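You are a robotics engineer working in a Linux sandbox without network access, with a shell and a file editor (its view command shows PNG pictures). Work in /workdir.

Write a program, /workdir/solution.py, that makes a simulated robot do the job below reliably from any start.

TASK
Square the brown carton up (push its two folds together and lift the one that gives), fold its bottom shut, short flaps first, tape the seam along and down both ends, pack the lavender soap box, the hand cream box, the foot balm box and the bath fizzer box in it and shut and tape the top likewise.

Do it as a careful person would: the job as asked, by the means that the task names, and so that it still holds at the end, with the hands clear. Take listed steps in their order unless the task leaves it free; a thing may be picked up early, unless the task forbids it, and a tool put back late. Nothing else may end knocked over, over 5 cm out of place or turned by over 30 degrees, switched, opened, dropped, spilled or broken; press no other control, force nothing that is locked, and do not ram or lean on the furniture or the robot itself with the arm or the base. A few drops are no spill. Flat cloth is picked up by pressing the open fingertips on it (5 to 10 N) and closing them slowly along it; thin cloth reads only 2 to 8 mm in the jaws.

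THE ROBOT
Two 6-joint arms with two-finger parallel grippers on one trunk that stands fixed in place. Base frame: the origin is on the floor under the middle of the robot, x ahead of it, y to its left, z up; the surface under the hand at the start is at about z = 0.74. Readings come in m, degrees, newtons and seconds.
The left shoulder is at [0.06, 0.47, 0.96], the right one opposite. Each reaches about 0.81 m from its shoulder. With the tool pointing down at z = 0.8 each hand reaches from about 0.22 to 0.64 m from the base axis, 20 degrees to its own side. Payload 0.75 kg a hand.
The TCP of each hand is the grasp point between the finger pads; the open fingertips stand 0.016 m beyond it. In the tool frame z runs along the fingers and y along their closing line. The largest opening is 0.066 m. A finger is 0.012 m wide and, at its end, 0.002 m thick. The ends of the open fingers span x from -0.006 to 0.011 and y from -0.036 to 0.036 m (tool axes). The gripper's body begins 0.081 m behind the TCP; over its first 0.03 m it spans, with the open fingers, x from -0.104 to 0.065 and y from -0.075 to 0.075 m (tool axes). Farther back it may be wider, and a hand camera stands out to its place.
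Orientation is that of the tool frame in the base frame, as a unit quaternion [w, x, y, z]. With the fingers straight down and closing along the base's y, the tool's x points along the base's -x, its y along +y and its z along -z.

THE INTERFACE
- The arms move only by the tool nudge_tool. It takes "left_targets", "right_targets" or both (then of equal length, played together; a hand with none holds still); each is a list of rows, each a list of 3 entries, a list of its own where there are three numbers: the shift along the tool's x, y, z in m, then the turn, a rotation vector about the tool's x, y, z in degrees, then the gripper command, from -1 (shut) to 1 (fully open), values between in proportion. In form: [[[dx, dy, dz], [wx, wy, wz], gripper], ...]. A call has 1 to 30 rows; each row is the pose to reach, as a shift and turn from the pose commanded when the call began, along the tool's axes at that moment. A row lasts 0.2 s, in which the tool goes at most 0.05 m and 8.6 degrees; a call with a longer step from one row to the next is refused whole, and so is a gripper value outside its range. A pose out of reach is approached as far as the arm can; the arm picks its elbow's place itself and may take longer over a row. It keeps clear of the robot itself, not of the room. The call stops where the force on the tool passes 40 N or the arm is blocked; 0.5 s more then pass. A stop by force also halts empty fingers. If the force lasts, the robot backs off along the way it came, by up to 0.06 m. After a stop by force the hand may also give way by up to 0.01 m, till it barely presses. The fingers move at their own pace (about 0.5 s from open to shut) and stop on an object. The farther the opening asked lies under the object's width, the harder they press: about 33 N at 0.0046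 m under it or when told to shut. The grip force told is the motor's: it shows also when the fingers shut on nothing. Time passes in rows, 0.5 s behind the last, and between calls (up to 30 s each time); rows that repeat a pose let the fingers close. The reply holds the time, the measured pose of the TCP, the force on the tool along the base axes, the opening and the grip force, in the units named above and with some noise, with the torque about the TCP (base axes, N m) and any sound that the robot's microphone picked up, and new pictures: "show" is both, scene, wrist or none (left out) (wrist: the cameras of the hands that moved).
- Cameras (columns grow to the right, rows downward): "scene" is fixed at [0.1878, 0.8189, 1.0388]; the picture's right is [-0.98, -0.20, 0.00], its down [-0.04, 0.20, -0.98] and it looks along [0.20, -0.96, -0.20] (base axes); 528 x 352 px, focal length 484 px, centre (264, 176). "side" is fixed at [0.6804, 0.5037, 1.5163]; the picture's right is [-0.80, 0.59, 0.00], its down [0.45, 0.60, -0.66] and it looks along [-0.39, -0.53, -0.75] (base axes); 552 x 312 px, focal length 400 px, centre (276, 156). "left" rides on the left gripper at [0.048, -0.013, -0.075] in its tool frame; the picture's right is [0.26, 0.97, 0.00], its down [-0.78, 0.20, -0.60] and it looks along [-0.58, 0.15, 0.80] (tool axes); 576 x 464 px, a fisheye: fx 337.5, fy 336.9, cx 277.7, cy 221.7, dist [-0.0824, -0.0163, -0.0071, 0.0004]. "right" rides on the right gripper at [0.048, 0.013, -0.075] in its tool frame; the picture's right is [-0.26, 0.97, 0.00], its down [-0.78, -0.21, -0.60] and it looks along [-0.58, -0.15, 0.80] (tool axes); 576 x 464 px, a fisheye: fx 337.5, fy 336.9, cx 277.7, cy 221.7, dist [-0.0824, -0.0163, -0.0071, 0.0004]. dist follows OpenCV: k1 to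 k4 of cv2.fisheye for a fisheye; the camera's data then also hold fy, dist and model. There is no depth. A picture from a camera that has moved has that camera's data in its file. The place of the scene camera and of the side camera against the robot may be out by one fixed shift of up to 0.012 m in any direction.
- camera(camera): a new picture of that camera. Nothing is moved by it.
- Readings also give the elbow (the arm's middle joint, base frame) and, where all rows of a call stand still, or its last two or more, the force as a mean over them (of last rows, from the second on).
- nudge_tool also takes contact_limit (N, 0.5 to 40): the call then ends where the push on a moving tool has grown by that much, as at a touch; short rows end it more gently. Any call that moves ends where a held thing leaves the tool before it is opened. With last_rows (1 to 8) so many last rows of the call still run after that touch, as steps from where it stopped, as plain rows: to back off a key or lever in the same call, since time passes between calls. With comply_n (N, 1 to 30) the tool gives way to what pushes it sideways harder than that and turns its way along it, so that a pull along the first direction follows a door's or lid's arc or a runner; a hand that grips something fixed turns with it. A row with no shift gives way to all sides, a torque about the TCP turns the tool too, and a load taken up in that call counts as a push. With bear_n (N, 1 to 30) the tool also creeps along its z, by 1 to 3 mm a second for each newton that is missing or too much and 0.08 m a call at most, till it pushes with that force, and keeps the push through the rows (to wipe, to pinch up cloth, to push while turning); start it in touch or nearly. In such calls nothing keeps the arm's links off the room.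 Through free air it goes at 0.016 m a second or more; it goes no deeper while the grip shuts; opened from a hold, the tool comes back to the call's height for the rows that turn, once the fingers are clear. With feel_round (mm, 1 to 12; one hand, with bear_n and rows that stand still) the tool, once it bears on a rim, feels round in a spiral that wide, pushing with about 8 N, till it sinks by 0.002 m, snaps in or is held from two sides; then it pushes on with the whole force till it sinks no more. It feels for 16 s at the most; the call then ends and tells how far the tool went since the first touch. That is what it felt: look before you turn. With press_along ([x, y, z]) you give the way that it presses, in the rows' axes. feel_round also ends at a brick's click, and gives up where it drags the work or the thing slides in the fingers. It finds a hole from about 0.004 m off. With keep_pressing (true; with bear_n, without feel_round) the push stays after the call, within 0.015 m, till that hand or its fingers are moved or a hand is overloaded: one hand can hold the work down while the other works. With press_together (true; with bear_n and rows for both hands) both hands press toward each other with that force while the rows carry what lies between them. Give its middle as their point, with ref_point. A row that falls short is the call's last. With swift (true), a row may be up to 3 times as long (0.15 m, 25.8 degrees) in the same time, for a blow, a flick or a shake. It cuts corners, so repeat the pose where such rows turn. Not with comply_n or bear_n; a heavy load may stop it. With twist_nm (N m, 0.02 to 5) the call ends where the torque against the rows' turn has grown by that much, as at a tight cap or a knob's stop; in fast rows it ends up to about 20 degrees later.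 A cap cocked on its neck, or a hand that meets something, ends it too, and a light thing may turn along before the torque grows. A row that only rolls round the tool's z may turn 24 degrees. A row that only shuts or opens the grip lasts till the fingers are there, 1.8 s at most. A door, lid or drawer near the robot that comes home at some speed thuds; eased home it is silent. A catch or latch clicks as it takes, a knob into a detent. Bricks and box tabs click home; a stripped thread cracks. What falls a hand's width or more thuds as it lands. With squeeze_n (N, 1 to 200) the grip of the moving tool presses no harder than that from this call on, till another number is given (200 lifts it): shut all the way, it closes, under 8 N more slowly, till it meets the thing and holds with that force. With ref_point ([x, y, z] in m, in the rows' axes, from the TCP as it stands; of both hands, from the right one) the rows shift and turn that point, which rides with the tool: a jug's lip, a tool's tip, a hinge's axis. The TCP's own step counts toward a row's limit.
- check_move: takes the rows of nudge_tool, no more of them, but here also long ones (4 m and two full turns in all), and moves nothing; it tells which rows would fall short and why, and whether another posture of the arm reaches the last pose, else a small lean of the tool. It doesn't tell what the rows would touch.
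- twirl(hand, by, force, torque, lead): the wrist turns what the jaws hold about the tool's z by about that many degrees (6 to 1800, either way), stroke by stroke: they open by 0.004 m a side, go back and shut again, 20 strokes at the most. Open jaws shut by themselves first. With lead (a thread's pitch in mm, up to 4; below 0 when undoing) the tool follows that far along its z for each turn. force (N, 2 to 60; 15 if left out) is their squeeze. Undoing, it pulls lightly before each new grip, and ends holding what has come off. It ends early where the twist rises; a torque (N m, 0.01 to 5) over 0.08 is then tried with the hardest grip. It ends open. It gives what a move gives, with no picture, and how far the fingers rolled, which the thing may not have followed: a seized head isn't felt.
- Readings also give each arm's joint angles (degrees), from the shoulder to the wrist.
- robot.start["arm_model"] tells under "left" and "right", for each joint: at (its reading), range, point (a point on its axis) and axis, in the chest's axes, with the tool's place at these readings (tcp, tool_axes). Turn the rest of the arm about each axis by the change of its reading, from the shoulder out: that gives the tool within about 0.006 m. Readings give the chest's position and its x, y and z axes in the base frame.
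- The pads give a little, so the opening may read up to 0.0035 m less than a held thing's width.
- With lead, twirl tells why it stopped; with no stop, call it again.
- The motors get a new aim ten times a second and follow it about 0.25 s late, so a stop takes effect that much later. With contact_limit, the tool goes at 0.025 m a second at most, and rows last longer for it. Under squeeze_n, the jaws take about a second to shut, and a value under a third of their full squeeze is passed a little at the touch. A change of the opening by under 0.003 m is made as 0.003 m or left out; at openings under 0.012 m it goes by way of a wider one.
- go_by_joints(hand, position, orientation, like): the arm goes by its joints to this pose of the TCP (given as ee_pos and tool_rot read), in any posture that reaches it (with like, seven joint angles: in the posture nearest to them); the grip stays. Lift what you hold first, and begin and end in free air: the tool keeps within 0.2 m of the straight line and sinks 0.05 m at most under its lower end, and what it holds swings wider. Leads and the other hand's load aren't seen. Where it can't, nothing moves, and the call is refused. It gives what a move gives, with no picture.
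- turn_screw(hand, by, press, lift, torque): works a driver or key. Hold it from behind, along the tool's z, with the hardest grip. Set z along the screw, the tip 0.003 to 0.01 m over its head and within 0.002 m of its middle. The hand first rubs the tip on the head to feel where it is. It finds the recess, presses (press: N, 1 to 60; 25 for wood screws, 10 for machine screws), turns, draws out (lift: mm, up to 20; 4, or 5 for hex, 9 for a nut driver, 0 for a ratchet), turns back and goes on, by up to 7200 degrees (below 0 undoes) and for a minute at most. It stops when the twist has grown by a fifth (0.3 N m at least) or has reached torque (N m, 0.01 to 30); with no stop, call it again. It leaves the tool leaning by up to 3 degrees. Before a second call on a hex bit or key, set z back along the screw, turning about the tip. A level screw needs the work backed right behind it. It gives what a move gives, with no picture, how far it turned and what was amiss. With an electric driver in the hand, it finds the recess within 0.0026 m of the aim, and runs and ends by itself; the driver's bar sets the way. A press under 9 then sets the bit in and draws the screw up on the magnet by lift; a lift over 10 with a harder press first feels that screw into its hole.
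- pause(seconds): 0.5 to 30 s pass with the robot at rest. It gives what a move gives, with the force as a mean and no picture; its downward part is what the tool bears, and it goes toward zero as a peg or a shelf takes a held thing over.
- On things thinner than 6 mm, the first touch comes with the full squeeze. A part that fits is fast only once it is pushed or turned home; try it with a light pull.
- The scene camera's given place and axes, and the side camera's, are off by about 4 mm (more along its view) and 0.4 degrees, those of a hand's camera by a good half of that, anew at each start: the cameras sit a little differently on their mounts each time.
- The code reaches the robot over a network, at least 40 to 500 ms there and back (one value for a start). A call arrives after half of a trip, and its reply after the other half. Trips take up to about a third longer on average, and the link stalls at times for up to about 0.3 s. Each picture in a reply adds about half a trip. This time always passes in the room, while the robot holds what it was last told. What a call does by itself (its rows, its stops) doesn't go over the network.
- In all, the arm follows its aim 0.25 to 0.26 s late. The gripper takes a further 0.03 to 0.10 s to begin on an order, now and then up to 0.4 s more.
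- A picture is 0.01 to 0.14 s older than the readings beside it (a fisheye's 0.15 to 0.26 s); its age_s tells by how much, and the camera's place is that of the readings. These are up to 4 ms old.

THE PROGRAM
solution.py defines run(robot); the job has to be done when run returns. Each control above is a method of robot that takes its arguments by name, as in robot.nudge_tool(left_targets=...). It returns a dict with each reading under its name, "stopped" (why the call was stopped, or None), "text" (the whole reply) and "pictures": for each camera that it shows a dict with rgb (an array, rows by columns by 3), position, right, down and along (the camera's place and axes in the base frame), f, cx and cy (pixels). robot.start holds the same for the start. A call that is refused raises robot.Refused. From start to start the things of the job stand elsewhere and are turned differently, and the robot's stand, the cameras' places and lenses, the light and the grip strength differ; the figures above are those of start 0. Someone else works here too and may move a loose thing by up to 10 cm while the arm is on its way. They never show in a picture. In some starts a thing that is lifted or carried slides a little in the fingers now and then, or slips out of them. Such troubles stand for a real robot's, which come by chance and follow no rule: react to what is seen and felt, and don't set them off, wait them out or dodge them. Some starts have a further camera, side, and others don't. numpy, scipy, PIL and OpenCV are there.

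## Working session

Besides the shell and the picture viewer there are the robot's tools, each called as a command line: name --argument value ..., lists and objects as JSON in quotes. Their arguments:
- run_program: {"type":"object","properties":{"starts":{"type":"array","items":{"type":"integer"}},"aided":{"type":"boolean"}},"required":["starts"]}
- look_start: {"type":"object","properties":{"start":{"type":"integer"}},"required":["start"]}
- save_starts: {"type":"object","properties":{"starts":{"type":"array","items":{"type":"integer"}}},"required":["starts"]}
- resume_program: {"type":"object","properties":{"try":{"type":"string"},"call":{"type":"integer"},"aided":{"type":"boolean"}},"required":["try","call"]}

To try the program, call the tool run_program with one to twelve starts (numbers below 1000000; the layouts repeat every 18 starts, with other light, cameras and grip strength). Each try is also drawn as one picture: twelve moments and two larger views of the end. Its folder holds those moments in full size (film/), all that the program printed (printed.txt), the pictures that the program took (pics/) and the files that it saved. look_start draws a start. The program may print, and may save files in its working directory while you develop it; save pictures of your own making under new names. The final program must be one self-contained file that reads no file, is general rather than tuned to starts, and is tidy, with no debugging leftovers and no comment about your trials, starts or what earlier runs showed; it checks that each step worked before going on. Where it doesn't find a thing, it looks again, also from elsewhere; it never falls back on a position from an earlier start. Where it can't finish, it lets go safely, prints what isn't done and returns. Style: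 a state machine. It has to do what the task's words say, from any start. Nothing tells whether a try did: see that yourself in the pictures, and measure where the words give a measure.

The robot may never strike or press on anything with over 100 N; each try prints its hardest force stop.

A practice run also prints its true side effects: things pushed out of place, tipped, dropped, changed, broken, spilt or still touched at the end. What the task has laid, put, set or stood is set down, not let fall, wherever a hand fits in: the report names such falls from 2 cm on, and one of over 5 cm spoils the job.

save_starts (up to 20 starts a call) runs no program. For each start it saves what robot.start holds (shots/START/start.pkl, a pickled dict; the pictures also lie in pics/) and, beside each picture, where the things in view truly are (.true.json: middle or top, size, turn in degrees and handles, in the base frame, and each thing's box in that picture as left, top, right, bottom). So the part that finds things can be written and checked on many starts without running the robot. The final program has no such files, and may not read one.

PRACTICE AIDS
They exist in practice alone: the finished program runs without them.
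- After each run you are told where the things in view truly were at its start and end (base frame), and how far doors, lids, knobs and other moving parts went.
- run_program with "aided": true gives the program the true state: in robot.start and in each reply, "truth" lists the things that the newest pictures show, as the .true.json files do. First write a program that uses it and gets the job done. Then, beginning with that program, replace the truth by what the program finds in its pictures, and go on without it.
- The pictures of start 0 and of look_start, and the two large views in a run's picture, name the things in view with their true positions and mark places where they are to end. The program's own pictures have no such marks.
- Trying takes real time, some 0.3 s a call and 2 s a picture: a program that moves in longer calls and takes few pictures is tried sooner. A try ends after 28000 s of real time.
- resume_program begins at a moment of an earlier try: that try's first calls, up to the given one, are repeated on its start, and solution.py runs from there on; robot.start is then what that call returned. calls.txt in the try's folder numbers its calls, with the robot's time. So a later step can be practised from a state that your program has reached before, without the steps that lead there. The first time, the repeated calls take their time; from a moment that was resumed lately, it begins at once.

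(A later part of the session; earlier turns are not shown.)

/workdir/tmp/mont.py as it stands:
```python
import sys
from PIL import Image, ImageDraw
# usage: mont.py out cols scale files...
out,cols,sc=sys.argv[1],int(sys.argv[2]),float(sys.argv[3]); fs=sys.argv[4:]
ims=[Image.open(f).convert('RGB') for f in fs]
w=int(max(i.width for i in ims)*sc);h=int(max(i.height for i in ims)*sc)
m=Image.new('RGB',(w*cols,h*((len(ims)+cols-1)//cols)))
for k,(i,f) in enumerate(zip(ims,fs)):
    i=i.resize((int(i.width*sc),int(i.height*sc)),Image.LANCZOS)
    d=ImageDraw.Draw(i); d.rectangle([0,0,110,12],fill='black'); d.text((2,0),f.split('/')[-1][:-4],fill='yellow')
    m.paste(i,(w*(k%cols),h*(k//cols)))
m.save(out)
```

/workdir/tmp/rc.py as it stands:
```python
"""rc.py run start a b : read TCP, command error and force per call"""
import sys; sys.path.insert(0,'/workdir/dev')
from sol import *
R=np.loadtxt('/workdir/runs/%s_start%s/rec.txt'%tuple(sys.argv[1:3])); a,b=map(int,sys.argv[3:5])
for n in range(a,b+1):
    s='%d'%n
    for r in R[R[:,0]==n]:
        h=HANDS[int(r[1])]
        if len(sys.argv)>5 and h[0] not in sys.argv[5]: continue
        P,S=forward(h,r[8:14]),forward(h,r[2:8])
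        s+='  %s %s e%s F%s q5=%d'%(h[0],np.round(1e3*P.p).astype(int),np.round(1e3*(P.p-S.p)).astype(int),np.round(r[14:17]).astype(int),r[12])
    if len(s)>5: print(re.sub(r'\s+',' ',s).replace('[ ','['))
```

```bash
cd /workdir && ls runs/083_start18/pics | grep -E "^(19[0-9]|20[0-9]|21[0-9]|22[0-9])_.*png" | tr '\n' ' '; python3 tmp/mont.py tmp/m.png 3 0.8 runs/083_start18/v_168*.png runs/083_start18/v_169*.png runs/083_start18/f_190_*.png runs/083_start18/v_203*.png runs/083_start18/v_211*.png 2>&1 | tail -1; for s in 12 13 14 15 16 17 22 23 25 27; do a=$(grep "SNAP straighten" runs/083_start$s/log.txt | head -1| awk '{print $4}'); [ -n "$a" ] && echo "s$s $(grep -B6 'SNAP straighten' runs/083_start$s/log.txt | grep -o 'skew [0-9.]*\|lw=[0-9]*' | tr '\n' ' ')" && python3 tmp/rc.py 083 $s $((a+4)) $((a+13)) | sed 's/^\([0-9]*\) l.* r /\1 r /' | cut -c1-60 | paste - - ; done
```

```text
195_left.png 198_right.png 199_scene.png 200_side.png 201_scene.png 219_left.png 222_right.png 226_left.png 229_right.png FileNotFoundError: [Errno 2] No such file or directory: 'runs/083_start18/v_169*.png'
s12 skew 52.2 lw=33 skew 52.2 
166 r [507 -315 837] e[-1 6 -41] F[1 -1 2] q5=64	167 r [506 -315 836] e[1 1 3] F[0 0 2] q5=64
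168 r [472 -204 887] e[-33 112 54] F[-6 -15 10] q5=65	169 r [471 -204 887] e[21 -32 7] F[6 -8 26] q5=65
170 r [454 -177 882] e[9 10 24] F[6 4 17] q5=65	171 r [428 -143 854] e[-17 44 -4] F[-4 -4 3] q5=62
172 r [424 -143 846] e[-4 -4 -5] F[-5 -7 24] q5=56	173 r [425 -143 846] e[9 -1 21] F[-5 -6 24] q5=56
174 r [459 -244 947] e[43 -102 122] F[1 0 -3] q5=74	175 r [459 -244 947] e[-2 2 -11] F[1 1 -3] q5=73
s13 skew 55.0 lw=34 skew 55.0 
171 r [381 -266 839] e[3 7 -40] F[0 0 2] q5=34	172 r [381 -266 839] e[1 3 4] F[1 0 2] q5=34
173 r [416 -148 895] e[36 121 61] F[-13 -20 12] q5=46	174 r [415 -148 895] e[8 -17 6] F[-6 -11 24] q5=46
175 r [415 -147 894] e[19 -2 29] F[-1 -4 23] q5=46	176 r [426 -106 882] e[29 38 17] F[0 1 15] q5=47
177 r [438 -75 856] e[24 37 -1] F[-11 -13 26] q5=47	178 r [439 -74 856] e[9 0 27] F[-9 -10 25] q5=47
179 r [407 -174 954] e[-22 -100 126] F[0 0 -4] q5=55	180 r [407 -174 955] e[-3 1 -10] F[1 1 -3] q5=55
s15 skew 56.1 lw=33 skew 56.1 
160 r [433 -205 876] e[-45 -5 -70] F[1 1 2] q5=53	161 r [432 -200 831] e[0 7 -40] F[1 0 2] q5=47
162 r [431 -200 831] e[1 3 5] F[1 0 2] q5=47	163 r [409 -75 888] e[-21 127 62] F[-6 -19 9] q5=56
164 r [409 -75 887] e[22 -23 6] F[0 -10 26] q5=56	165 r [408 -72 887] e[26 -4 33] F[4 -4 23] q5=56
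166 r [383 -31 854] e[1 37 -1] F[-5 -4 4] q5=56	167 r [383 -31 853] e[-3 4 6] F[-4 -2 3] q5=56
168 r [400 -132 947] e[14 -97 100] F[0 0 -3] q5=62	169 r [400 -132 948] e[-3 0 -11] F[0 0 -3] q5=62
s16 skew 55.7 lw=32 skew 55.7 
167 r [392 -373 834] e[1 7 -41] F[0 1 2] q5=48	168 r [392 -373 833] e[1 1 3] F[0 0 2] q5=48
169 r [386 -251 890] e[-4 123 60] F[-9 -17 13] q5=51	170 r [386 -251 890] e[8 -21 6] F[-3 -11 30] q5=52
171 r [385 -244 889] e[17 -2 22] F[3 -3 21] q5=51	172 r [373 -202 868] e[4 40 0] F[-2 -1 7] q5=49
173 r [371 -190 849] e[-2 16 -10] F[-7 -10 24] q5=43	174 r [372 -189 849] e[8 -5 18] F[-7 -10 23] q5=43
175 r [375 -295 948] e[11 -111 116] F[1 0 -3] q5=62	176 r [375 -295 949] e[-3 0 -6] F[1 0 -3] q5=62
s17 skew 54.9 lw=34 skew 54.9 
219 r [388 -252 831] e[-1 6 -43] F[0 0 2] q5=41	220 r [387 -252 831] e[2 2 4] F[1 0 1] q5=41
221 r [395 -132 887] e[10 122 60] F[-9 -20 13] q5=50	222 r [395 -132 887] e[18 -23 7] F[-1 -12 26] q5=50
223 r [394 -130 887] e[25 -5 29] F[2 -6 22] q5=50	224 r [386 -87 862] e[17 38 4] F[-1 1 6] q5=51
225 r [389 -76 848] e[6 17 -2] F[-8 -11 25] q5=47	226 r [390 -76 848] e[12 -1 25] F[-6 -11 24] q5=47
227 r [389 -183 947] e[11 -108 123] F[0 1 -3] q5=59	228 r [389 -183 948] e[-2 0 -9] F[1 1 -4] q5=59
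s22 skew 55.6 lw=32 skew 55.6 
180 r [392 -260 830] e[0 9 -40] F[2 0 2] q5=43	181 r [392 -260 830] e[1 3 3] F[0 0 2] q5=43
182 r [394 -138 886] e[3 124 60] F[-9 -20 13] q5=51	183 r [394 -138 886] e[14 -20 6] F[0 -11 27] q5=52
184 r [393 -136 886] e[21 -2 28] F[2 -5 23] q5=51	185 r [381 -92 861] e[9 41 3] F[0 1 5] q5=52
186 r [381 -83 847] e[0 17 -3] F[-7 -12 24] q5=48	187 r [382 -82 847] e[10 -1 23] F[-6 -12 24] q5=48
188 r [382 -189 947] e[11 -108 124] F[1 1 -4] q5=60	189 r [382 -189 948] e[-3 0 -8] F[1 1 -3] q5=60
s23 skew 55.8 lw=33 skew 55.8 
212 r [407 -316 837] e[4 4 -41] F[2 0 2] q5=39	213 r [407 -316 836] e[3 2 4] F[1 1 2] q5=39
214 r [426 -189 894] e[23 128 61] F[-10 -14 12] q5=47	215 r [426 -190 893] e[9 -18 5] F[-4 -8 24] q5=47
216 r [426 -188 893] e[19 -4 27] F[0 -4 21] q5=47	217 r [432 -146 880] e[25 38 14] F[2 1 15] q5=47
218 r [442 -118 853] e[21 33 -4] F[-10 -11 26] q5=46	219 r [443 -118 853] e[12 -3 25] F[-9 -10 25] q5=46
220 r [423 -220 952] e[-7 -105 123] F[0 1 -3] q5=57	221 r [423 -220 952] e[-2 0 -10] F[0 1 -4] q5=57
s25 skew 55.5 lw=32 skew 55.5 
185 r [362 -251 831] e[1 9 -39] F[2 0 3] q5=36	186 r [362 -251 830] e[2 3 5] F[1 0 2] q5=36
187 r [384 -129 885] e[25 125 59] F[-11 -18 10] q5=47	188 r [385 -130 885] e[10 -16 6] F[-2 -9 24] q5=47
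189 r [385 -129 885] e[18 0 29] F[1 -4 21] q5=47	190 r [389 -85 870] e[23 44 14] F[0 1 12] q5=48
191 r [398 -57 846] e[18 37 -1] F[-7 -12 25] q5=47	192 r [398 -56 846] e[11 1 27] F[-6 -11 24] q5=47
193 r [383 -161 945] e[-4 -104 126] F[0 0 -3] q5=56	194 r [383 -161 946] e[-2 0 -9] F[-1 1 -4] q5=56
s27 skew 54.8 lw=33 skew 54.8 
175 r [409 -303 829] e[1 7 -39] F[1 0 2] q5=49	176 r [408 -303 829] e[4 0 5] F[1 0 2] q5=49
177 r [401 -181 881] e[-3 121 58] F[-7 -17 12] q5=54	178 r [401 -181 881] e[16 -23 6] F[0 -10 30] q5=54
179 r [400 -176 881] e[22 -2 27] F[3 -4 24] q5=53	180 r [386 -135 852] e[8 38 -2] F[-2 0 4] q5=53
181 r [386 -133 841] e[1 5 -5] F[-8 -11 26] q5=48	182 r [386 -132 841] e[12 -4 21] F[-7 -10 26] q5=48
183 r [398 -242 938] e[24 -113 118] F[1 1 -3] q5=64	184 r [399 -242 939] e[-2 0 -9] F[0 0 -3] q5=64
```

View /workdir/tmp/m.png

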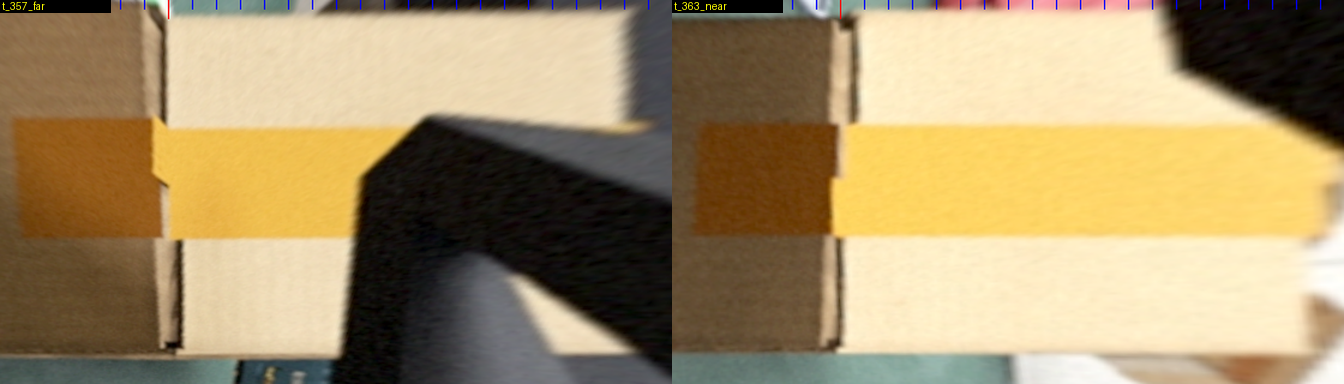

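```bash
cd /workdir && python3 tmp/mont.py tmp/m.png 3 0.8 runs/083_start18/f_167_*.png runs/083_start18/f_190_*.png runs/083_start18/f_196_left.png runs/083_start18/v_203*.png 2>&1 | tail -1
```

```text
(no output)
```

View /workdir/tmp/m.png

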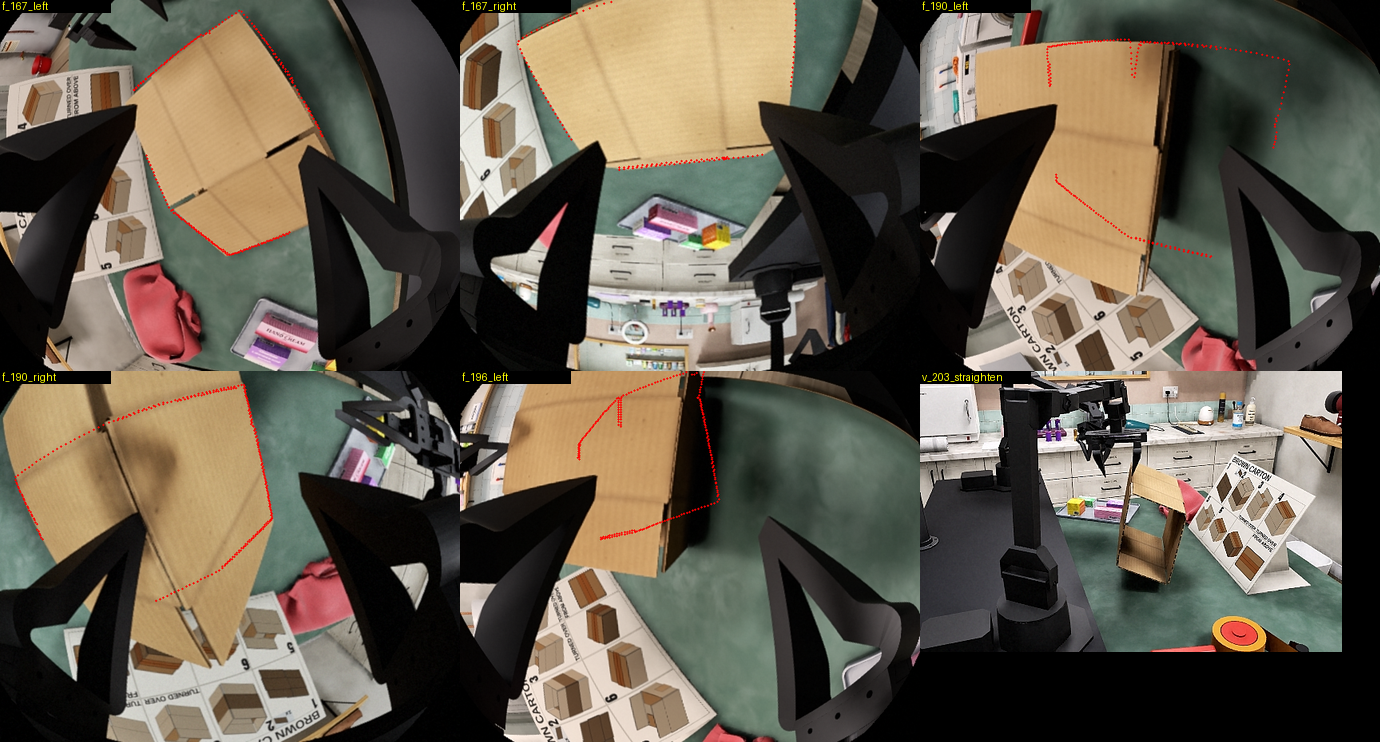

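```bash
cd /workdir && sed -n '/def turn_over/,$p' src/80_job.py; grep -n "" runs/083_start12/log.txt | sed -n '/SNAP pick_box call 640/,$p' | cut -c1-330 | head -24
```

```text
    def turn_over(self):
        """Squeeze the carton between the hands and turn it onto its taped bottom, also from where it stands on its end."""
        self.find_carton()
        first = 0 if self.carton.stands() else 90
        carton = Carton(flipped(self.carton, -first, 0), ON_FLAPS, [90] * 4)
        self.take_up(flipping_plan(carton, first), (SHUT, OPEN))
        self.settle(*HANDS)
        self.work(flip, carton, (first, 0), (first, 0, 0, 8), speed=0.03, hold=1)
        self.heard = ""
        for last in range(first + 45, 181, 45):
            self.work(flip, carton, *[(angle, 0.02, 0, 8) for angle in np.linspace(last - 45, last, 5)], speed=0.08, turn=25)
            if "thud" in self.heard:
                self.work(flip, carton, (last, 0.02, 0.04), speed=0.05)
                break
        else:
            self.work(flip, carton, (180, -0.002, 0, 8), speed=0.04, hold=1)
            self.work(flip, carton, (180, 0, 0.04), speed=0.05)
        self.carton, *others = carton.turnings()
        self.find_carton(guesses=others)
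        return "spread_flaps" if self.carton.depth == ON_BOTTOM else "turn_over"

    def packing_ease(self, carton):
        rim = carton.rim
        swept = np.vstack([Carton(rim, ON_BOTTOM, (angle, 0) * 2).points() for angle in (-90, -120, -150)])
        ease = max(0, self.clearance(swept, "carton") / 0.015)
        ease = ease and min(ease, self.ease(packing_plan(rim) + spreading_plan(rim), "carton"))
        return ease and min(ease, self.picking_ease(self.boxes, rim))

    def spread_flaps(self):
        """Bend the long top flaps outward, to make room for the hand."""
        self.place_carton(self.packing_ease, self.packing_place(), range(-70, 41, 10))
        rim = self.carton.rim
        self.take_up(spreading_plan(rim), (OPEN, OPEN))
        self.settle(*HANDS, within=0.003)
        self.work(spread, rim, (0, 0.05, 0.012), speed=0.04)
        self.work(spread, rim, *[(angle, 0.05, 0, min(angle / 30, 4)) for angle in range(10, 151, 20)], speed=0.05)
        self.work(spread, rim, *[(angle,) for angle in range(130, 49, -20)], speed=0.06)
        self.rise(*HANDS, height=0.08)
        self.carton.angles[::2] = -80
        self.find_carton()
        expect(max(self.carton.angles[::2]) < -60, "the long flaps stand in the way")
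        return "pick_box"

    def pick_box(self):
        """Take the next box from the tray."""
        name = next(name for name in BOXES if name in self.boxes)
        box, arm, seat = BOXES[name], self.left, box_seat(self.carton.rim, BOXES[name])
        self.park("right")
        for _ in range(3):
            plans = sorted(picking_plans(self.boxes[name], box), key=lambda plan: plan[0][2][1].gap(seat)[1])
            plan = easiest(plans, lambda plan: 3 * self.ease(plan, name, "tray"))
            expect(plan, f"the {name} is out of reach")
            self.go("left", plan[0][2], OPEN)
            place, score = match_top([self.look("left")], box, self.boxes[name], 0.012, range(-6, 7, 2))
            if score > 0.25:
                break
            self.find_boxes([], [name])
        else:
            raise Trouble(f"the {name} does not lie where it was seen")
        grasp = place @ self.boxes[name].inv() @ plan[0][2][1]
        self.move(grasp.shifted(0, 0, 0.03), speed=0.06, opening=box_opening(box))
        self.settle("left")
        self.move(grasp, speed=0.04)
        self.settle("left")
        self.grip("left", SHUT, 7, squeeze_n=12)
        expect(abs(arm.width - box.size[1]) < 0.006, f"the fingers are not on the {name}")
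        arm.holds, arm.load, arm.source = name, box_grasp(box).inv() @ block_points(*box_block(box)), grasp
        self.boxes[name] = place
        self.move(grasp.shifted(0, 0, 0.08), speed=0.08, hold=1)
        expect(arm.has_grip(), f"the {name} has slipped out of the fingers")
        return "set_box"

    def set_box(self):
        """Set the box in the hand down in the carton."""
        arm = self.left
        name, seat = arm.holds, box_seat(self.carton.rim, BOXES[arm.holds])
        self.go("left", [seat.shifted(0, 0, 0.12), seat])
        self.settle("left", within=0.003)
        self.move(seat.shifted(0, 0, 0.04), speed=0.06)
        self.settle("left", within=0.003)
        self.lead(seat.shifted(0, 0, -0.002), speed=0.025, hold=1, contact_limit=12)
        expect(arm.pose.p[2] < seat.p[2] + 0.018, f"the {name} does not come down to the carton's floor")
        self.grip("left", arm.width + 0.009, 3, squeeze_n=200)
        arm.holds, arm.load = None, NO_LOAD
        del self.boxes[name]
        self.done(name)
        self.rise("left", height=0.12)
        if self.boxes:
            return "pick_box"
        self.find_carton()
        return "fold_short_flaps"

    def clear_carton(self):
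        """Slide the finished carton away from where the tray belongs."""
        self.find_carton()
        carton, home = self.carton, Block(self.tray_home, *TRAY_BLOCK)

        def room(rim):
            return min(self.carton_room(rim), home.distance(carton.at(rim).points()) / 0.025)

        if room(carton.rim) < 0.5:
            shifts = sorted(product(np.arange(-0.04, 0.13, 0.02), np.arange(-0.26, 0, 0.02), [0]), key=np.linalg.norm)
            goal = easiest((carton.rim.shifted(shift) for shift in shifts), room)
            expect(goal, "there is no room for the finished carton")
            grips = product([(0, 0, BOARD)], [aim(heading, 20, roll) for heading in (60, 30, 90) for roll in (180, 90, -90)])
            expect(self.slide([carton.rim.toward(goal, t) for t in (0, 0.5, 1)], {"right": grips}, 12, "carton"), "the carton is out of reach")
            self.carton = carton.at(goal)
            self.find_carton()
        return "return_tray"

    def return_tray(self):
        """Slide the tray back to where it stood."""
        for _ in range(3):
            self.find_tray(self.inspect("left", self.tray @ TRAY_SHAPE, 2))
            if self.tray.gap(self.tray_home)[0] < 0.025:
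                self.done(TIDYING)
                return "finish"
            self.slide_tray(Pose(self.tray_home.p, self.tray.R))
        raise Trouble("the tray is not back in its place")

    def finish(self):
        """Take the hands clear."""
        for hand in HANDS:
            self.park(hand)
        return None

    # When a step has gone wrong.

    def empty_hand(self, hand):
        """Put back what a hand holds; if it has lost that, look for it."""
        arm = self.arms[hand]
        name = arm.holds
        if arm.has_grip():
            self.gun = self.gun_home if name == "tape gun" else self.gun
            self.put_back(hand)
            return
        arm.holds, arm.load, below = None, NO_LOAD, on_table(*arm.pose.p[:2], self.gun.yaw)
        self.grip(hand, OPEN, 2, squeeze_n=200)
        if name == "tape gun":
            self.gun = below
            self.find_gun([])
        elif np.all(np.abs(self.carton.rim.inv() @ below.p)[:2] < BODY[:2] - 0.02):
            del self.boxes[name]
            self.done(name)
        else:
            self.find_boxes(self.inspect(hand, below @ TRAY_SHAPE, 3), [name])

    def draw_back(self):
        """Let go of the carton, get the hands into free air and empty them."""
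        with suppress(Trouble):
            self.end_stroke()
        for hand, arm in self.arms.items():
            if arm.holds == "flaps":
                arm.holds = None
            if not arm.holds and arm.opening < 0.04 and arm.width > 0.001:
                self.grip(hand, 0.05, 3, squeeze_n=200)
            with suppress(Trouble):
                self.move(**{hand: [arm.pose, arm.pose @ Pose((0, 0, 0 if arm.holds else -0.02))]}, speed=0.06)
            with suppress(Trouble):
                self.rise(hand, height=np.clip(1.0 - arm.pose.p[2], 0.02, 0.1))
        for hand, arm in self.arms.items():
            if arm.holds:
                self.empty_hand(hand)
        return "look_again"

    def look_again(self):
        """See how the carton stands now and go on from there."""
        if self.carton is None:
            return "survey"
        try:
            self.find_carton(12 if SQUARING in self.to_do else 3, self.carton.mishaps(BOTTOM not in self.to_do))
        except Trouble:
            if SQUARING not in self.to_do:
                raise
            self.carton = None
            return "survey"
        carton, long_flaps = self.carton, self.carton.angles[::2]
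        if carton.depth == ON_FLAPS and BOTTOM not in self.to_do:
            return "turn_over"
        if not carton.stands():
            return "straighten" if abs(carton.skew) > 9 else "stand_up"
        if carton.depth == ON_BOTTOM and self.boxes:
            self.find_boxes(self.inspect("left", self.tray @ TRAY_SHAPE, 3), list(self.boxes))
            return "pick_box" if max(long_flaps) < -60 else "spread_flaps"
        if TOP in self.to_do:
            return "fold_long_flaps" if max(long_flaps) > 20 else "fold_short_flaps"
        return "clear_carton"

    def give_up(self):
        """Leave things as safe and tidy as can be, and tell what is not done."""
        for state in (self.draw_back, self.return_tray, self.finish) if self.tray_home else (self.draw_back, self.finish):
            with suppress(Exception):
                state()
        print("Not done:", "; ".join(f"packing the {part}" if part in BOXES else part for part in self.to_do) or "taking the hands clear")
        return None


def run(robot):
    job, state = Job(robot), "survey"
    while state:
        state = job.step(state)
252:SNAP pick_box call 640 t 1230.6
253:>> pick box
254:   TROUBLE the hands were stopped: a row fell short ['step', 'pick_box', 'move', 'expect']
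255:#647 t=1244.1  l e[ 0.4  0.1 -2.6] 0.2° F[ 29.9 -13.6  17.3] w65.8 r e[-2.8  0.2 -2.6] 0.9° F[ 0.2 -0.5 -0.4] w65.5
256:>>   failed: the hands were stopped: a row fell short
257:   cpu 0.3
258:   box#650 [ 0.289 -0.005  0.792] yaw 178.9 up [-0.001 -0.001  1.   ] rms 1.4 bbf=90 btf=-79 bw=92 lbf=90 ltf=0 lw=87
259:   est centre [ 0.291 -0.005  0.794] yaw 178.1 skew -1.6 [-77.   2. -80.   2.]
260:SNAP draw_back call 651 t 1246.2
261:>> draw back
262:   TROUBLE the left hand cannot reach [0.558 0.236 0.891] ['step', 'draw_back', 'move', 'lead']
263:#651 t=1246.2  l e[ 0.4  0.1 -2.6] 0.2° F[ 28.6 -13.5  16. ] w65.8 r e[-2.8  0.2 -2.6] 0.9° F[-0.1 -0.9 -0.5] w65.5
264:   TROUBLE the left hand cannot reach [0.558 0.236 0.891] ['step', 'draw_back', 'rise', 'move', 'lead']
265:#651 t=1246.2  l e[ 0.4  0.1 -2.6] 0.2° F[ 28.6 -13.5  16. ] w65.8 r e[-2.8  0.2 -2.6] 0.9° F[-0.1 -0.9 -0.5] w65.5
266:   cpu 0.0
267:   box#656 [ 0.289 -0.005  0.792] yaw 178.9 up [-0.001 -0.001  1.   ] rms 1.4 bbf=90 btf=-79 bw=92 lbf=90 ltf=0 lw=87
268:   est centre [ 0.291 -0.005  0.794] yaw 178.1 skew -1.6 [-77.   2. -80.   2.]
269:SNAP look_again call 657 t 1250.8
270:>> look again
271:   TROUBLE the left hand finds no way to [0.352 0.051 1.092] ['look_again', 'find_carton', 'inspect', 'travel', 'expect']
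272:#659 t=1253.6  l e[-3.4  0.9  1.2] 1.0° F[13.5 -5.9 10.9] w65.8 r e[ 0.7 -0.6 -1.7] 0.8° F[ 0.1 -0.2  2.4] w65.5
273:>>   failed: the left hand finds no way to [0.352 0.051 1.092]
274:   cpu 0.1
275:   box#662 [ 0.289 -0.005  0.792] yaw 178.9 up [-0.001 -0.001  1.   ] rms 1.4 bbf=90 btf=-79 bw=92 lbf=90 ltf=0 lw=87
```

```bash
cd /workdir && python3 tmp/rc.py 083 12 636 662 l | cut -c1-70; awk '$1>=640 && $1<=659 && $2==0' runs/083_start12/rec.txt | cut -c1-130; grep -n "^ *! 6[45]" runs/083_start12/log.txt; grep -n "def joint_margin" -B12 -A14 src/*.py | cut -d- -f3-; sed -n '/^def comfort/,/^def viewing/p' src/25_space.py | head -100; ls runs/083_start12/v_64* runs/083_start12/v_65*
```

```text
636 l [295 31 915] e[4 -2 125] F[0 0 -3] q5=111
640 l [295 31 916] e[0 1 -13] F[0 -1 -2] q5=111
641 l [295 31 917] e[1 1 -12] F[-1 1 -2] q5=111
642 l [296 30 919] e[1 0 -10] F[6 -11 1] q5=111
643 l [542 191 950] e[247 161 20] F[23 -13 10] q5=115
644 l [556 237 893] e[12 47 -83] F[29 -12 16] q5=116
645 l [556 237 893] e[0 -1 41] F[29 -12 17] q5=116
647 l [556 237 893] e[0 -1 41] F[30 -14 17] q5=116
640 0 -61.999 49.331 39.266 0.152 111.213 118.135 -61.944 51.326 38.491 0.322 111.839 118.119 -0.4 -1.4 -2.1 -0.12 -0.07 0.0 -0.04
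641 0 -61.999 49.331 39.266 0.152 111.213 118.135 -61.947 51.081 38.687 0.37 111.715 118.125 -0.8 0.6 -2.2 -0.12 -0.04 0.02 -0.041
642 0 -61.999 49.331 39.266 0.152 111.213 118.135 -61.909 50.874 38.553 0.313 111.452 118.152 6.0 -10.9 0.6 0.12 0.06 0.03 -0.041 
643 0 -61.999 49.331 39.266 0.152 111.213 118.135 -28.4 62.2 8.1 -5.1 115.2 139.0 23.4 -12.6 9.8 -0.07 -0.07 0.02 1.0 1.0 1.0 1.0 
644 0 -28.597 44.135 37.906 -4.262 95.153 140.285 -23.9 68.1 8.1 -3.9 116.6 136.2 28.6 -12.3 16.5 0.0 0.17 0.01 1.0 1.0 1.0 1.0 -1
645 0 -23.744 52.741 45.728 -3.716 88.533 138.396 -23.9 68.1 8.1 -3.9 116.5 136.2 28.8 -12.3 17.2 0.02 0.13 -0.06 1.0 1.0 1.0 1.0 
647 0 -23.744 52.741 45.728 -3.716 88.533 138.396 -23.9 68.1 8.1 -3.9 116.5 136.2 29.9 -13.6 17.3 0.01 0.17 0.02 0.082 1.0 1.0 0.6
    at_elbow = np.arccos((upper ** 2 + FOREARM ** 2 - span ** 2) / (2 * upper * FOREARM))
    arm = np.degrees([np.arctan2(w[1], w[0]),
                      np.arctan2(np.hypot(w[0], w[1]), w[2]) - at_shoulder - crook,
                      np.pi - at_elbow + crook])
    M = (rot_z(arm[0]) @ rot_y(arm[1] + arm[2])).T @ pose.R
    wrist = np.degrees([np.arctan2(M[1, 2], M[0, 2]), np.arccos(np.clip(M[2, 2], -1, 1)), np.arctan2(M[2, 1], -M[2, 0])])
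    if near is None:
        return np.r_[arm, wrist]
    postures = [np.r_[arm, near[3:] + wrap(x - near[3:])] for x in (wrist, wrist * (1, -1, 1) + (180, 0, 180))]
    return min(postures, key=lambda q: np.abs(q - near).sum())


src/10_geometry.py:172:def joint_margin(q):
    """Degrees left to the nearest joint stop."""
    return -99.0 if q is None else min((q - JOINT_RANGE[:, 0]).min(), (JOINT_RANGE[:, 1] - q).min())


def gravity_load(hand, q):
    """The arm's own weight as torque about the shoulder and the elbow."""
    elbow, wrist, tool = links(hand, q)
    out = vec(*cos_sin(q[0]), 0)
    masses = [(0.8, (SHOULDER[hand] + elbow) / 2), (0.7, (elbow + wrist) / 2), (0.9, wrist + 0.08 * tool.R[:, 2])]
    return (9.8 * sum(m * (c - SHOULDER[hand]) @ out for m, c in masses),
            9.8 * sum(m * (c - elbow) @ out for m, c in masses[1:]))
def comfort(track):
    """How well postures keep off the joints' stops, a stretched elbow and a straight or whirling wrist: under 0 is too near."""
    if any(q is None or q[4] * track[0][4] < 0 for q in track):
        return -1.0
    whirl = np.abs(np.diff(track, axis=0)).max(initial=0)
    return min((80 - whirl) / 20, *(min((joint_margin(q) - 6) / 6, (q[2] - 22) / 16, (abs(q[4]) - 9) / 8) for q in track))


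def best_track(arm, poses, least=0.0):
    """The joint angles through a row of poses in the better of the wrist's two postures; None if neither will do."""
    q, tracks = arm.solve(poses[0]), []
    if q is None:
        return None
    for near in sorted((q, np.r_[q[:3], wrap(q[3] + 180), -q[4], wrap(q[5] + 180)]), key=lambda q: abs(q[3])):
        track = []
        for pose in poses:
            near = arm.solve(pose, near)
            if near is None:
                return None
            track.append(near)
        if comfort(track) >= least:
            tracks.append(track)
    return max(tracks, key=lambda track: min(comfort(track), 1) - np.abs(track)[:, 3].max() / 90, default=None)


def by_distance(places, origin):
    return sorted(places, key=lambda place: np.linalg.norm(place.p - origin.p) + 0.002 * abs(wrap(place.yaw - origin.yaw)))


def easiest(options, ease):
    """The first option with an ease of 1 or more, else the one with the most; None if none is over 0."""
    best, most = None, 0
    for option in options:
        value = ease(option)
        if value >= 1:
            return option
        if value > most:
            best, most = option, value
    return best


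def slide_way(start, goal, room):
    """Places through which a thing can be slid from start to goal with room all round; None if there are none."""
    least = min(0.012, room(start) - 0.004, room(goal) - 0.004)
    for spread in np.linspace(0, 0.07, 150):
        stops = [start, moved(start.toward(goal, RANDOM.uniform(0, 1) ** 2), *RANDOM.normal(0, spread, 2), 0), goal]
        way = [a.toward(b, t) for a, b in zip(stops, stops[1:]) for t in np.linspace(0, 1, 6)[1:]]
        if all(room(place) > least for place in way):
            return way
    return None
runs/083_start12/v_648_pick_box.png
runs/083_start12/v_654_draw_back.png
```

```bash
cd /workdir && sed -n '641,648p' runs/083_start12/calls.txt | cut -c1-700; sed -n '/^class Space/,/^def comfort/p' src/25_space.py; grep -n "JOINT_RANGE" src/10_geometry.py | head -2
```

```text
641 1231.5 s nudge_tool
642 1232.8 s nudge_tool
643 1239.3 s nudge_tool
644 1241.0 s nudge_tool
645 1242.2 s pause
646 1242.3 s camera
647 1244.1 s nudge_tool
648 1244.3 s camera
class Space:
    """What one arm, with what it carries, has to keep clear of."""

    def __init__(self, arm, blocks, points, other=None):
        self.arm, self.blocks, self.points = arm, blocks, points
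        self.other = other and (cKDTree(other.target @ np.vstack([hand_points(other.opening), other.load])),
                                cKDTree(limb_points(other, other.q)))

    def room(self, q):
        """The least distance to anything at these joint angles."""
        hand, limbs = self.arm.place(q) @ self.points, limb_points(self.arm, q)
        if joint_margin(q) < 3 or (limbs[-1] - SHOULDER[self.arm.hand])[:2] @ cos_sin(q[0]) < 0.08:
            return -1.0
        gaps = [min(block.distance(hand), block.distance(limbs) - 0.035) for block in self.blocks]
        gaps.append(np.hypot(*(hand[hand[:, 2] < 1.05] - SHOULDER[self.arm.hand])[:, :2].T).min(initial=1) - 0.09)
        gaps.append(np.linalg.norm(hand[::4, None] - limbs[None, :4], axis=-1).min() - 0.05)
        if self.other:
            for tree, thick in zip(self.other, (0.015, 0.05)):
                gaps += [tree.query(hand)[0].min() - thick, tree.query(limbs)[0].min() - thick - 0.035]
        return min(gaps)

    def passable(self, a, b, margins):
        """Whether the way by the joints from a to b keeps margins that may be less near its two ends."""
        count = 2 + int(np.abs(b - a).max() / 3)
        for t in sorted(np.linspace(0, 1, count), key=lambda t: abs(t - 0.5)):
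            steps = np.array([t, 1 - t]) * (count - 1)
            if self.room(a + t * (b - a)) < min(0.025, *(np.array(margins) + 0.002 * steps)):
                return False
        return True

    def route(self, goal):
        """Postures that lead to the goal, or None."""
        arm, start = self.arm, self.arm.q

        def leaving(q, back, height):
            """Draw back along the fingers, then go up."""
            drawn = arm.place(q) @ Pose((0, 0, -back))
            return [arm.solve(drawn, q), arm.solve(drawn.shifted(0, 0, height), q)]

        exits = ((0, 0), (0, 0.05), (0.03, 0), (0, 0.12), (0.03, 0.08), (0, 0.2))
        outs, ins = ([leaving(q, *exit) for exit in exits] for q in (start, goal))
        ways = [a + b[::-1] for a in outs for b in ins]
        ways += [outs[RANDOM.integers(5)] + [(start + goal) / 2 + RANDOM.normal(0, 22, 6) - (0, 20, 0, 0, 0, 0)]
                 + ins[RANDOM.integers(5)][::-1] for _ in range(200)]
        for way in ways:
            if any(q is None for q in way):
                continue
            stops = [start] + [q for q, before in zip(way + [goal], [start] + way) if np.abs(q - before).max() > 0.2]
            margins = [min(0.025, self.room(q) - 0.003) for q in stops]
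            if min(margins) >= min(margins[0], margins[-1], 0.012) and all(
                    self.passable(*stops[i:i + 2], margins[i:i + 2]) for i in range(len(stops) - 1)):
                return stops[1:] or [goal]
        return None


def comfort(track):
135:JOINT_RANGE = np.array([[-175, 175], [-104, 70], [2, 178], [-175, 175], [-105, 126], [-175, 175]], float)
174:    return -99.0 if q is None else min((q - JOINT_RANGE[:, 0]).min(), (JOINT_RANGE[:, 1] - q).min())
```

```bash
cd /workdir && sed -n '/^def spot_flat/,/^def sight_tray/p' src/40_flat.py | head -60; grep -n "JOINT_SIGN =" src/*.py
```

```text
def spot_flat(view, near=(0.4, -0.2), reach=0.42):
    """The flat carton's rough place, in either of its two senses, and how well it shows."""
    grid = plan_grid(on_table(*near[:2], 0), reach, 0.005, FLAT_TOP)
    place, score = match_plan(view.sample(view.evidence(is_card), grid), grid,
                              [corners_of(*FLAT_BLOCK) - FLAT_MIDDLE], range(-180, 0, 3))
    return place @ Pose((-FLAT_MIDDLE[0], 0, 0)), score


def camera_over_flat(view, guess):
    """Fit the camera to the flat carton's edges. Returns its pose in the carton's frame and the edge points that fit."""
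    points, outward, slot = flat_edges()
    image, start, x = view.colours()[..., 0], guess.inv() @ view.pose, np.zeros(6)

    def pose(x):
        return Pose(start.p + x[3:], from_rotvec(x[:3]) @ start.R)

    def misfit(x):
        across = ((view.project(points[used], pose(x)) - found[used]) * normal[used]).sum(1)
        return np.r_[across, x[:3] / 6, x[3:] / 0.03]

    for span in (20, 14, 8, 8, 4, 3, 3):
        pixels = view.project(points, pose(x))
        normal = unit(view.project(points + 0.001 * outward @ rot_z(-90), pose(x)) - pixels)[:, ::-1] * (-1, 1)
        found, used = find_edges(view, image, pixels, normal, span, 12)
        used &= ~slot | (span < 6)
        x = least_squares(misfit, x, loss="soft_l1", f_scale=span / 8, max_nfev=12).x
    fits = np.zeros(len(points), bool)
    fits[used] = np.abs(misfit(x)[:-6]) < 1.2
    return pose(x), fits


def sight_flat(view, near):
    """The camera's pose in the flat carton's frame, or None where the picture doesn't show enough of it."""
    _, outward, slot = flat_edges()
    guess = spot_flat(view, near @ FLAT_MIDDLE, 0.31)[0]
    seen = [camera_over_flat(view, place) for place in (guess, guess @ Pose((2 * FLAT_MIDDLE[0], 0, 0), rot_z(180)))]
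    pose, fits = max(seen, key=lambda s: s[1].sum() + 3 * s[1][slot].sum())
    sides = [(fits & ~slot & (outward @ n > 0.5)).sum() for n in ((1, 0, 0), (-1, 0, 0), (0, 1, 0), (0, -1, 0))]
    return pose if fits.sum() > 85 and fits[slot].sum() > 8 and sorted(sides)[1] > 6 else None


# ---------------------------------------------------------------- the tray
# Its frame lies on the table under its middle, x along its length.

TRAY_FLOOR = 0.004
TRAY_BLOCK = ((-0.145, -0.095, 0), (0.145, 0.095, 0.012))
TRAY_SHAPE = np.array([(sx * (x + 0.012 * c), sy * (y + 0.012 * s), z)
                       for x, y, z in ((0.133, 0.083, 0.0105), (0.126, 0.076, 0))
                       for c, s in map(cos_sin, (0, 45, 90)) for sx in (-1, 1) for sy in (-1, 1)])


def spot_tray(view, near=(0.42, 0.2), reach=0.4):
    """The tray's rough place and how well it shows."""
    grid = plan_grid(on_table(*near[:2], 0), reach, 0.005, 0.008)
    return match_plan(view.sample(view.evidence(is_grey), grid), grid, [TRAY_SHAPE], range(0, 180, 3))


def sight_tray(view, near):
src/10_geometry.py:134:JOINT_SIGN = {"left": vec(-1, 1, 1, -1, 1, -1), "right": vec(1, 1, 1, 1, 1, 1)}
```

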